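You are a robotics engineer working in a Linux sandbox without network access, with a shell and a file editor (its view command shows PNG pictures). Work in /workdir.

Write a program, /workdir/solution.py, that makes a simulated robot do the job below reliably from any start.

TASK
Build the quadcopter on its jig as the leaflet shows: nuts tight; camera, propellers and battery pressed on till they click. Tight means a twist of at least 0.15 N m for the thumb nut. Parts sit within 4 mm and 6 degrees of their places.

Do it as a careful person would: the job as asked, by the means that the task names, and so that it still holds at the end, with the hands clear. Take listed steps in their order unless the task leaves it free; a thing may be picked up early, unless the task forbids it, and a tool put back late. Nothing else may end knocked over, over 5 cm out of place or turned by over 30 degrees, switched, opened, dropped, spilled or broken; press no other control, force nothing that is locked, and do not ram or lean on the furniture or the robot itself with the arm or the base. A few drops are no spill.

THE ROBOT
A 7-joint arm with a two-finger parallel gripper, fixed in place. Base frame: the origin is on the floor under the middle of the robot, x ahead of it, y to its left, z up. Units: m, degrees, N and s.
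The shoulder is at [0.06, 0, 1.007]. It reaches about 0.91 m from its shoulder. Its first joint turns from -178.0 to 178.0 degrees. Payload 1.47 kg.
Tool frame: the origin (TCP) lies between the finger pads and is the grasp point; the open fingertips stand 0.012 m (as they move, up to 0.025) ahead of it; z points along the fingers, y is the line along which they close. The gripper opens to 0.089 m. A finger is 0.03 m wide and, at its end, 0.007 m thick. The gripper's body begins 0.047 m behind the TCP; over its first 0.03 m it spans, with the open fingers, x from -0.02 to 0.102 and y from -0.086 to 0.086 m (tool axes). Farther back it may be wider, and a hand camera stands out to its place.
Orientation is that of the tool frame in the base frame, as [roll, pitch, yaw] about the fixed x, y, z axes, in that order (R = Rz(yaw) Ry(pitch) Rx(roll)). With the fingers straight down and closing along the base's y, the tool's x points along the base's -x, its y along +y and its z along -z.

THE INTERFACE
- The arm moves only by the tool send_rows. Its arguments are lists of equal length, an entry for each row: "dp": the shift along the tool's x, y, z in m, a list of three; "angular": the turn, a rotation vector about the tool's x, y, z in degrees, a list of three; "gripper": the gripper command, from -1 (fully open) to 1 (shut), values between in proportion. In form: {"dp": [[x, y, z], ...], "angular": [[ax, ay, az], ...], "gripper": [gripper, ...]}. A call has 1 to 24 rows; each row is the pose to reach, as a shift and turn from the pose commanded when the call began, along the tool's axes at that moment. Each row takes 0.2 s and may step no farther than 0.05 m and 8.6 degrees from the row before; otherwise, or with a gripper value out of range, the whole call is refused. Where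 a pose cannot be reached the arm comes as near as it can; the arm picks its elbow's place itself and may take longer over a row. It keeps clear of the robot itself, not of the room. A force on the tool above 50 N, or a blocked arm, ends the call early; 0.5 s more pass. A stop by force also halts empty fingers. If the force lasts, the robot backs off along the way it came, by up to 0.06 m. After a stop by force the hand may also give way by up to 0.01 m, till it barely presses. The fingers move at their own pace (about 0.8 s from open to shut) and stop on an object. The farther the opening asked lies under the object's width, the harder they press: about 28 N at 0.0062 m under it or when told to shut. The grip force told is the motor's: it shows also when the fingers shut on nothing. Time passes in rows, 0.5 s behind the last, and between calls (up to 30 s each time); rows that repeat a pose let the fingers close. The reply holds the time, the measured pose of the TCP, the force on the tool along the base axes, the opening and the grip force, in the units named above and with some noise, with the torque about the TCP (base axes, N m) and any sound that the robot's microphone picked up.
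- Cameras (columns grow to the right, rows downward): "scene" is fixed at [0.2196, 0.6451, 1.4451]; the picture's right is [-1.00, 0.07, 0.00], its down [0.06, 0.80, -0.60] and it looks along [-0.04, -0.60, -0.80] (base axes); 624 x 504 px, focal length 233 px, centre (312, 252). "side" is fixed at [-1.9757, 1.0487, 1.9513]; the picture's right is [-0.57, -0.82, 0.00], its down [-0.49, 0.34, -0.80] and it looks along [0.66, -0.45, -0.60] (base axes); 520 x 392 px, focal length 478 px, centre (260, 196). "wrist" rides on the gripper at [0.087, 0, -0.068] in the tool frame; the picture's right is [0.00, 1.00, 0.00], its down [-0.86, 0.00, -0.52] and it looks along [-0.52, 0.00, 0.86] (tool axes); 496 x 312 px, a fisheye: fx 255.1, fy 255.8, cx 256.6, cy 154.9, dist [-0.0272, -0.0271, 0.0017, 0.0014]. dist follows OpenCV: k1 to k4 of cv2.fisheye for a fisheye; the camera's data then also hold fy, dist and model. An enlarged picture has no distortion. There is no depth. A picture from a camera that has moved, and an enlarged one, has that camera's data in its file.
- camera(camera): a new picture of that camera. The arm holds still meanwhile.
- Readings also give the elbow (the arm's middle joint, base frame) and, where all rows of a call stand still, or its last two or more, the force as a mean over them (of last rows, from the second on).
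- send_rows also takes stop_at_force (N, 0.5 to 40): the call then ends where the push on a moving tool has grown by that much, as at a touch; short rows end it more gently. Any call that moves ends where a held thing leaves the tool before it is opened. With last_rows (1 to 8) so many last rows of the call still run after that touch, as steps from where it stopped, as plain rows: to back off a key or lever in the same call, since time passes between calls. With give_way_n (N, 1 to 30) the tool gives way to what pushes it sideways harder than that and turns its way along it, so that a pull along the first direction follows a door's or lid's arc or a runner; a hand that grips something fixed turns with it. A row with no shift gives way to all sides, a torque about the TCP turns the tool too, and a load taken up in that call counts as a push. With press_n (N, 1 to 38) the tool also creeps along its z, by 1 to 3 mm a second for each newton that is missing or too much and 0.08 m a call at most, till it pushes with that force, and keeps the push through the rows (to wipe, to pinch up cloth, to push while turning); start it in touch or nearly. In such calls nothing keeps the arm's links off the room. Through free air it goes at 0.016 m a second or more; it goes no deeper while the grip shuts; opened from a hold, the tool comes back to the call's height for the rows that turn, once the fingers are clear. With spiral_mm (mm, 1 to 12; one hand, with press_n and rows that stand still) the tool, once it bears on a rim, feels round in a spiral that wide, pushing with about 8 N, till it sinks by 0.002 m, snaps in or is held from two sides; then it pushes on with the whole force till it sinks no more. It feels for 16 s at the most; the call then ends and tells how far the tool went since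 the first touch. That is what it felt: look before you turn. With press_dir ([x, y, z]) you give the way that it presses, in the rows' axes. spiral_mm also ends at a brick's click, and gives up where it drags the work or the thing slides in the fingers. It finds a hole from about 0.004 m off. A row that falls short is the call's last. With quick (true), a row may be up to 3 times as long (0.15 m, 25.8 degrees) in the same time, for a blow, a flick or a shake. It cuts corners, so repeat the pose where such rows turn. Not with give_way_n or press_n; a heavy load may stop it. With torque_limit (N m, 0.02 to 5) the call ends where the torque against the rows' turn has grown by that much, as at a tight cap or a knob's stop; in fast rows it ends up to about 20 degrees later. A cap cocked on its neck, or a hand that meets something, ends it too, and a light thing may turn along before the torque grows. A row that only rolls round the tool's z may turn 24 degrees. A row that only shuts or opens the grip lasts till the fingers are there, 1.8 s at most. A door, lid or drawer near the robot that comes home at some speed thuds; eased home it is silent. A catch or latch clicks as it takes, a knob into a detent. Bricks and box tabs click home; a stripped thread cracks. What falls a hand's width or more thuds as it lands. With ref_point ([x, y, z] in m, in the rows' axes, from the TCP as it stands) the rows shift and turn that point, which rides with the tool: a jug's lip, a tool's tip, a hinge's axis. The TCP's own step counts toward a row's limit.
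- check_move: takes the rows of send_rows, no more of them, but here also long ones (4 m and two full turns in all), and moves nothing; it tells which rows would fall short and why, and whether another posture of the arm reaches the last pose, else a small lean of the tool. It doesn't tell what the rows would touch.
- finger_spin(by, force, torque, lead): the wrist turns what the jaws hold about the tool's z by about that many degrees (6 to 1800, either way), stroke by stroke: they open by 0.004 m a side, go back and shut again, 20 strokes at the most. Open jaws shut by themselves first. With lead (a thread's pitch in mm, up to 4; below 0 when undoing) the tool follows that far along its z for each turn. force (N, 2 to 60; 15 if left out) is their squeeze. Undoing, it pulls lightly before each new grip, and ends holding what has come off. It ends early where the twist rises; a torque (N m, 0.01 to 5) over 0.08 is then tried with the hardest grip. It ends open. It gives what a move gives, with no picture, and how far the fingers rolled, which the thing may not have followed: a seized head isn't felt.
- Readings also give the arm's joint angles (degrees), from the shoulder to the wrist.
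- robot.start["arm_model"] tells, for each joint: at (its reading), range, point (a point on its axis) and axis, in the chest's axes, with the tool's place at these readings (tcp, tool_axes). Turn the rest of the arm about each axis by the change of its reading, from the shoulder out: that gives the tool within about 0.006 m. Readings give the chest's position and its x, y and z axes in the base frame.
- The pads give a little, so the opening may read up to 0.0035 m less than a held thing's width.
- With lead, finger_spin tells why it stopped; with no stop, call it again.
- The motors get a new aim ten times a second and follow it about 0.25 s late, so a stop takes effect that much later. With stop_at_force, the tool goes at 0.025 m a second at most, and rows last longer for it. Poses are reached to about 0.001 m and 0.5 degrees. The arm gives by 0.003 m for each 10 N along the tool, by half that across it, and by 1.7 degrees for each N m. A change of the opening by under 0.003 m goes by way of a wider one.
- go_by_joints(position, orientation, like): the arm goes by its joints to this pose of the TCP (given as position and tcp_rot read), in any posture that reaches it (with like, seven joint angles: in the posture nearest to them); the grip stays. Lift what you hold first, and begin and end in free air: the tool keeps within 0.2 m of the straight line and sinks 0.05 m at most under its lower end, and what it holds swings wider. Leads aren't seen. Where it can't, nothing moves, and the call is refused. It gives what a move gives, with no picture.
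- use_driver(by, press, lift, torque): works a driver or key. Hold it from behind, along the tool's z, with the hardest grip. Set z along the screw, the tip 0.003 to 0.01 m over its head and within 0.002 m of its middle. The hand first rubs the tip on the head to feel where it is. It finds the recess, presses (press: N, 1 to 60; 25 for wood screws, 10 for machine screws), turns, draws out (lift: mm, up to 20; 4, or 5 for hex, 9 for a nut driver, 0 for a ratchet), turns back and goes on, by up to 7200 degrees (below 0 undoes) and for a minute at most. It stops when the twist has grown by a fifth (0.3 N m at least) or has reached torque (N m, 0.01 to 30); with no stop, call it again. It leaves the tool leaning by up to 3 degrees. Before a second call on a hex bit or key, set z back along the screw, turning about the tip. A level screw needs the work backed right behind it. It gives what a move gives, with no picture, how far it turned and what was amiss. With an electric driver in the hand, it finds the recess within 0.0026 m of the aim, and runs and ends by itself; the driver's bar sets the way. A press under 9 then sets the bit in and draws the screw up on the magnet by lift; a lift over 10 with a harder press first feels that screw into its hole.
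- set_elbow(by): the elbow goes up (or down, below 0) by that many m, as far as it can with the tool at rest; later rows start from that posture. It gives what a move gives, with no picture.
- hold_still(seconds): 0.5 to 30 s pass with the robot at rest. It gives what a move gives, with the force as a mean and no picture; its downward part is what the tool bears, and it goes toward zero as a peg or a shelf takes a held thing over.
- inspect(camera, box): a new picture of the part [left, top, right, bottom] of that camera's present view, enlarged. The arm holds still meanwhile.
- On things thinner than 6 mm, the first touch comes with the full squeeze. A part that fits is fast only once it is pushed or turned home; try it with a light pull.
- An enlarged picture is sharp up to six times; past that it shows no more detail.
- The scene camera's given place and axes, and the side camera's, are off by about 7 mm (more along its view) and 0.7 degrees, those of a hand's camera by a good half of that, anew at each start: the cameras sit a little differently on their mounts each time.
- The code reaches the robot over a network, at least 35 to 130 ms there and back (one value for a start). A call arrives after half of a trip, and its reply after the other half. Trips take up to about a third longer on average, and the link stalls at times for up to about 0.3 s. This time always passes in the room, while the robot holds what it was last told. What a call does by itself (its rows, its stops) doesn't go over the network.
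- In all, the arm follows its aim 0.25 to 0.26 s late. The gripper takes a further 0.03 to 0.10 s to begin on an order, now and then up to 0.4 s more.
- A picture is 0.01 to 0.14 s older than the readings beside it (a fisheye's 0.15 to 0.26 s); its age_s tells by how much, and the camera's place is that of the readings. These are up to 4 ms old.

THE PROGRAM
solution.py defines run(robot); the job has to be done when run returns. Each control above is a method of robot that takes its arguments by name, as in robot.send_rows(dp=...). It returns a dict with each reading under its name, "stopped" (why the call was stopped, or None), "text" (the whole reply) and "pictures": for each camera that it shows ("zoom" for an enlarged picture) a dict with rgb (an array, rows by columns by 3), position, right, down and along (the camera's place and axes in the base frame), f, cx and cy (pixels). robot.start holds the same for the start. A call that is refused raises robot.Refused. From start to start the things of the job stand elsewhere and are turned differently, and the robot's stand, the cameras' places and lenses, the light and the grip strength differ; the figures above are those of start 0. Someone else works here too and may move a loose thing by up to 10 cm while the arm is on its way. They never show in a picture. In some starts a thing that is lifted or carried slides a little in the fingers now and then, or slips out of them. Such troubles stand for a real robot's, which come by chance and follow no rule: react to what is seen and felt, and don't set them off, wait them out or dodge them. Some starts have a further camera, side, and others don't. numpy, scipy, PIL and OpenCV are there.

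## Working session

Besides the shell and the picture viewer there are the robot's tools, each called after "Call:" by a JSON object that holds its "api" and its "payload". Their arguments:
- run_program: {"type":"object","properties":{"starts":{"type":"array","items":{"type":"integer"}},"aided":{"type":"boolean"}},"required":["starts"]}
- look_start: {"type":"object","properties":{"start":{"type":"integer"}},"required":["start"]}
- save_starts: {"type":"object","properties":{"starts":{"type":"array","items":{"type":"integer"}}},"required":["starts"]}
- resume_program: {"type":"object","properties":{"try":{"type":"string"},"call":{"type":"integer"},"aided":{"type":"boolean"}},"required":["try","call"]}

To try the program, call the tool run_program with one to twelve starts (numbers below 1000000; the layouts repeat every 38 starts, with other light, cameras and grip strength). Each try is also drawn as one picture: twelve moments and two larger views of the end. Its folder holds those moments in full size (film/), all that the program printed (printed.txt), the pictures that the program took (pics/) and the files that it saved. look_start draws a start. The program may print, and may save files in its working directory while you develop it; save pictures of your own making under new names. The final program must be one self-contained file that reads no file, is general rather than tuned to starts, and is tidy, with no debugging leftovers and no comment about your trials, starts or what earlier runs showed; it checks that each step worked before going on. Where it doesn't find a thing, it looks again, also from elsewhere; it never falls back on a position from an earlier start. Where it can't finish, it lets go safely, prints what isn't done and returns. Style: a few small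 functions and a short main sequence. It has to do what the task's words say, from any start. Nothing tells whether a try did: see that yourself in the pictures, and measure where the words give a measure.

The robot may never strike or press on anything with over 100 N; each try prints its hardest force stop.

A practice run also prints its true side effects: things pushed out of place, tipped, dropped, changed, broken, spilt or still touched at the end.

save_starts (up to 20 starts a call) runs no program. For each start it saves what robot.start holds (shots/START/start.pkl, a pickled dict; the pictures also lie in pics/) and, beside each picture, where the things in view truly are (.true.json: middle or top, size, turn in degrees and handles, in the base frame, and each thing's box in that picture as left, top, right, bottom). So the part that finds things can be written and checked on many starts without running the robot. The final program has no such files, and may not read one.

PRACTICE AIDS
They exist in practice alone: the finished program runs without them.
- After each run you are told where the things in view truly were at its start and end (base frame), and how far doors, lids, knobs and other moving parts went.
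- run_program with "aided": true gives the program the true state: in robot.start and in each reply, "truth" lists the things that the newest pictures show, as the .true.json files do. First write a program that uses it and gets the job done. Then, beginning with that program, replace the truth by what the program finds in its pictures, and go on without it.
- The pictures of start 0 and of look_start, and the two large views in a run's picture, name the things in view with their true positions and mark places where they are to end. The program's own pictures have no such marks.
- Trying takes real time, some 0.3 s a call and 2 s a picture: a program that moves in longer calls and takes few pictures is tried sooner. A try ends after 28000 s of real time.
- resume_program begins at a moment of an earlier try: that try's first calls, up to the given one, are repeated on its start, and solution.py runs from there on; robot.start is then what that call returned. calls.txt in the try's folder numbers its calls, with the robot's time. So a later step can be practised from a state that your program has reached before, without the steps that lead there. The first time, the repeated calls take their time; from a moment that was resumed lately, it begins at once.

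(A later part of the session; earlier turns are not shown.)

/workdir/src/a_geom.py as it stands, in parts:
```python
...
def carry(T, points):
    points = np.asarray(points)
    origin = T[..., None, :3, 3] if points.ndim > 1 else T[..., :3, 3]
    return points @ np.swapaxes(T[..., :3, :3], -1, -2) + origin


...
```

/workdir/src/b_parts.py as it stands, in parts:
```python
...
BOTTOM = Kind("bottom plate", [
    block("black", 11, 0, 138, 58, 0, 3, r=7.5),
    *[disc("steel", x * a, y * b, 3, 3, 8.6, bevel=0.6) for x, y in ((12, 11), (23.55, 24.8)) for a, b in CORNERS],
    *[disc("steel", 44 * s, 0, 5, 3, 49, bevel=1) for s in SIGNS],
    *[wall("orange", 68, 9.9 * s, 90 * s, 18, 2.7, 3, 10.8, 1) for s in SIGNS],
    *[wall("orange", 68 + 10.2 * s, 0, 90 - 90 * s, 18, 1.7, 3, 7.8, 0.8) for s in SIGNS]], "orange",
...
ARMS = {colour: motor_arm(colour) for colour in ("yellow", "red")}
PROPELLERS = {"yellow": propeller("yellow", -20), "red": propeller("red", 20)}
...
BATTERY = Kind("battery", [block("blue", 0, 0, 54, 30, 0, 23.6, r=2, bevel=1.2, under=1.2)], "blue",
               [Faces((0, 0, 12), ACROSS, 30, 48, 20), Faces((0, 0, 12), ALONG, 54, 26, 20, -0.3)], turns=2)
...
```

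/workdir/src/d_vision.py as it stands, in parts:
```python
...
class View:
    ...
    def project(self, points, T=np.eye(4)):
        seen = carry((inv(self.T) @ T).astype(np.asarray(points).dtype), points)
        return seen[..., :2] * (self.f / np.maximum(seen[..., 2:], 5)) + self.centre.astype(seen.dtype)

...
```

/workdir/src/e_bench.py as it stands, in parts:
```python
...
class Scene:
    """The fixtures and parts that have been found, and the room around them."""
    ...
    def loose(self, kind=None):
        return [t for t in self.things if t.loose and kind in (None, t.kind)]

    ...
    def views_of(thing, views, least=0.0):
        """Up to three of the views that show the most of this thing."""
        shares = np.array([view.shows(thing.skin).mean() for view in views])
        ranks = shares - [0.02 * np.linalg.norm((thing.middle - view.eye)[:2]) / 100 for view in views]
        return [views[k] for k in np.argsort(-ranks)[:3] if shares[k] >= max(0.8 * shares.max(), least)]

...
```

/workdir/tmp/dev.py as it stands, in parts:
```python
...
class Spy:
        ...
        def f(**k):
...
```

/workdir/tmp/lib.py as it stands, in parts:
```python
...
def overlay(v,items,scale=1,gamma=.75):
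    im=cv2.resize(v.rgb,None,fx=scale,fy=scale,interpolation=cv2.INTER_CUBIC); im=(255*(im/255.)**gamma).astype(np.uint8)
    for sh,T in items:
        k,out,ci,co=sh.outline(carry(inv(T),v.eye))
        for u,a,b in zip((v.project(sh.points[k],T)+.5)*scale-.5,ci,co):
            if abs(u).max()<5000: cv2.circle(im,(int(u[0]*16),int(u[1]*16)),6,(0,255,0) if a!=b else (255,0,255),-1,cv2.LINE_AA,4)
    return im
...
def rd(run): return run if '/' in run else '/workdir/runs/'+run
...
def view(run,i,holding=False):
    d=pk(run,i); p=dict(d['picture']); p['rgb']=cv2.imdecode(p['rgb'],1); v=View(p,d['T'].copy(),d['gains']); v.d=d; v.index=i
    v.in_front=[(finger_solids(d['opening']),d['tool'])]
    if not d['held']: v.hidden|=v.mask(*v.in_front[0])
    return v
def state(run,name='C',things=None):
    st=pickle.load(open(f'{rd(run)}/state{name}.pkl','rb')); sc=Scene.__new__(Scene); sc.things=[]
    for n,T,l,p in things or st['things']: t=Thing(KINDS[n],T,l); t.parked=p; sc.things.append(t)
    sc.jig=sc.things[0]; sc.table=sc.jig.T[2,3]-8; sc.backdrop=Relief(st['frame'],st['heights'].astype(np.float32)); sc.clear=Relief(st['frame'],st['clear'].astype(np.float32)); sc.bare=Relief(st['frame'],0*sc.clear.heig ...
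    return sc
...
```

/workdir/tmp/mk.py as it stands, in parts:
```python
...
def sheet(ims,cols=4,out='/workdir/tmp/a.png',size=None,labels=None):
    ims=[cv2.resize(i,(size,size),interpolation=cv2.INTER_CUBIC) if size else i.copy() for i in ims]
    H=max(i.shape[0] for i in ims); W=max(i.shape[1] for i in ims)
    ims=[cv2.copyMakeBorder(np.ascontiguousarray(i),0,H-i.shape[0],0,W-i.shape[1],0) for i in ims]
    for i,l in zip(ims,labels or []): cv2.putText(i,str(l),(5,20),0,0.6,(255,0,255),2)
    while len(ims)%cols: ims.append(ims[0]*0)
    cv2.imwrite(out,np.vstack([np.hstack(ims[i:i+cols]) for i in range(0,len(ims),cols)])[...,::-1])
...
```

View /workdir/tmp/a.png

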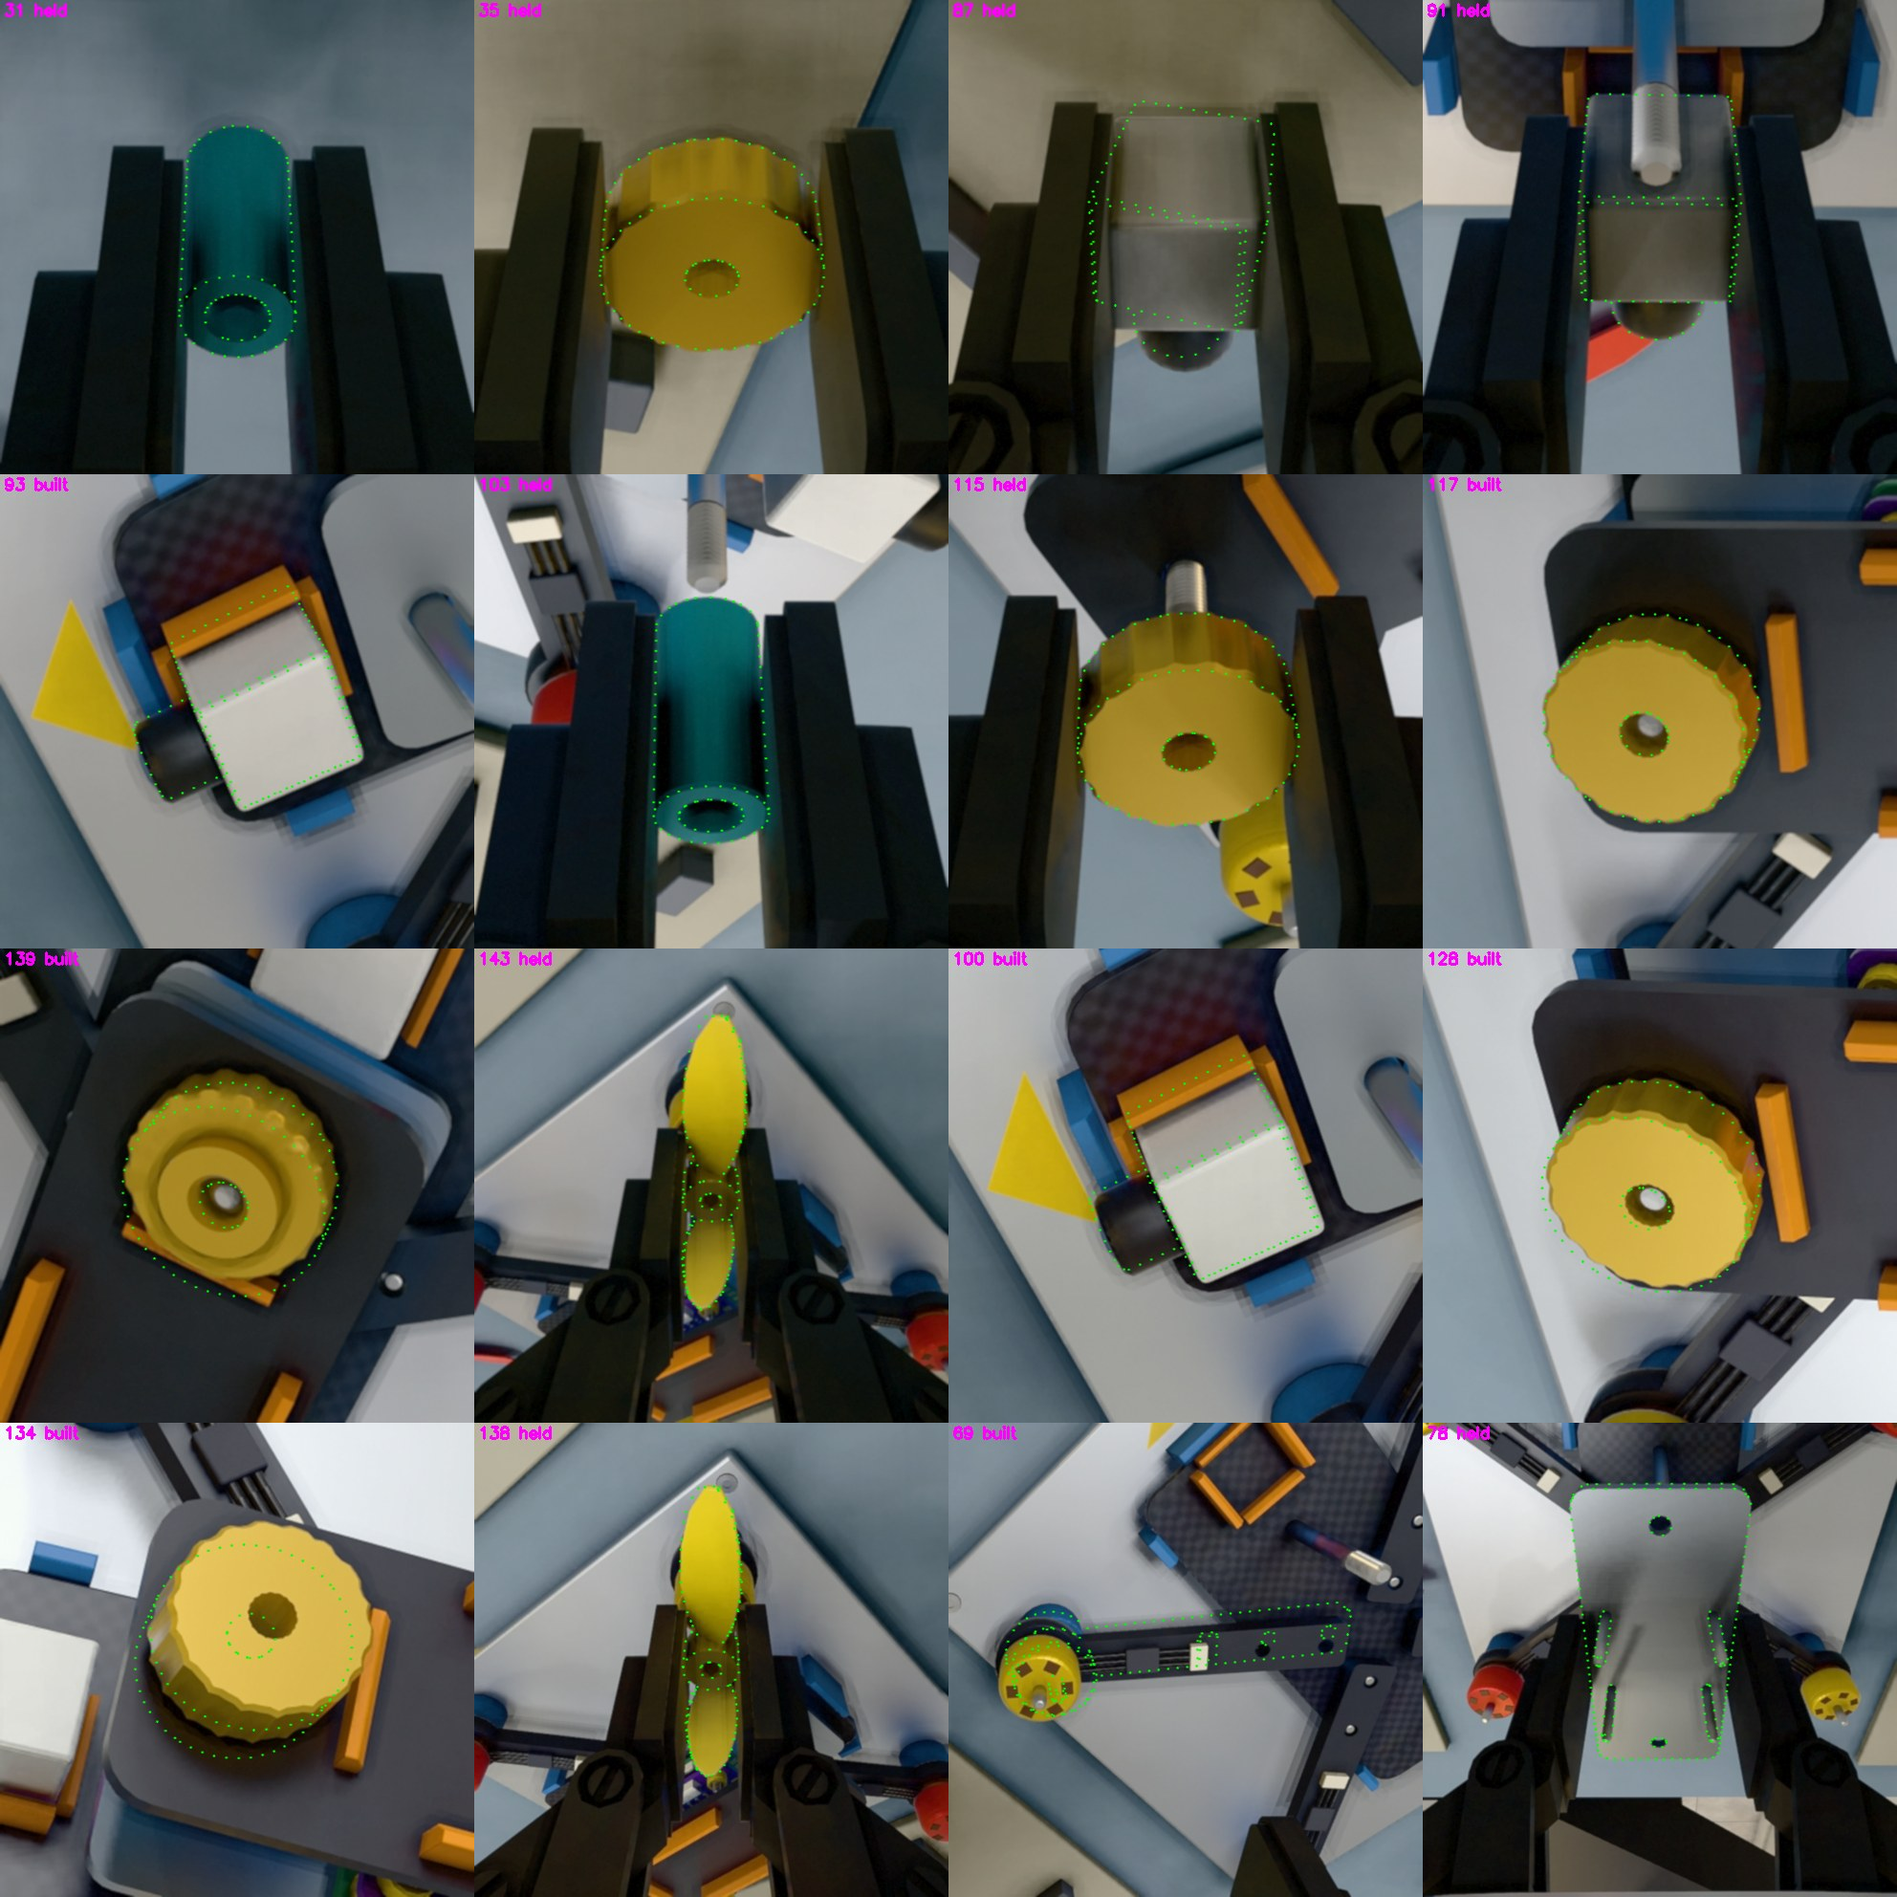

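```bash
cd /workdir/tmp && cat mk.py | head -30 && python - <<'EOF'
from lib import *
ims=[]
def crop(run,i,P,r,ov=None,s=484):
    v=view(run,i); u=v.project(np.array(P)); k=r*v.f/np.linalg.norm(P-v.eye)
    im=overlay(v,ov or [],3,.7); im=cv2.getRectSubPix(im,(int(6*k),int(6*k)),(float(3*u[0]+1),float(3*u[1]+1))); return cv2.resize(im,(s,s),interpolation=cv2.INTER_CUBIC)
sc=state('015_start0','05'); B=[t for t in sc.things if t.kind is BOTTOM][0]
ims.append(crop('015_start0',91,carry(B.T,(44,0,38)),16)); ims.append(crop('015_start0',91,carry(B.T,(44,0,38)),16,[(B.shape,B.T)]))
ims.append(crop('015_start0',103,carry(B.T,(44,0,38)),16,[(B.shape,B.T)]))
sc3=state('015_start3','05'); A=[t for t in sc3.things if t.kind is ARMS['yellow']][-1]
ims.append(crop('015_start3',69,carry(A.T,(0,0,18)),24))
for run in ('015_start0','015_start2'):
    sc=state(run); 
    import glob
    n=sorted(int(f[-7:-4]) for f in glob.glob(rd(run)+'/p???.pkl'))
    t=sc.loose(BATTERY)[0]; vs=[view(run,i) for i in n[12:28]]; v=Scene.views_of(t,vs)[0]; ims.append(crop(run,v.index,t.middle,40))
for i in (140,141): 
    sc=state('015_start0','14'); t=min(sc.loose(PROPELLERS['yellow']),key=lambda t:np.linalg.norm(t.middle-view('015_start0',i).eye)); ims.append(crop('015_start0',i,t.middle,22))
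sheet(ims,4)
EOF
```

```text
import pickle,sys,cv2,numpy as np
def sheet(ims,cols=4,out='/workdir/tmp/a.png',size=None,labels=None):
    ims=[cv2.resize(i,(size,size),interpolation=cv2.INTER_CUBIC) if size else i.copy() for i in ims]
    H=max(i.shape[0] for i in ims); W=max(i.shape[1] for i in ims)
    ims=[cv2.copyMakeBorder(np.ascontiguousarray(i),0,H-i.shape[0],0,W-i.shape[1],0) for i in ims]
    for i,l in zip(ims,labels or []): cv2.putText(i,str(l),(5,20),0,0.6,(255,0,255),2)
    while len(ims)%cols: ims.append(ims[0]*0)
    cv2.imwrite(out,np.vstack([np.hstack(ims[i:i+cols]) for i in range(0,len(ims),cols)])[...,::-1])
if __name__=='__main__':
    L=pickle.load(open(sys.argv[1],'rb')); idx=eval(sys.argv[2])
    sheet([L[i]['rgb'] for i in idx],labels=[f"{i} {L[i].get('tag','')}" for i in idx],cols=int(sys.argv[3]) if len(sys.argv)>3 else 4,size=int(sys.argv[4]) if len(sys.argv)>4 else None)
```

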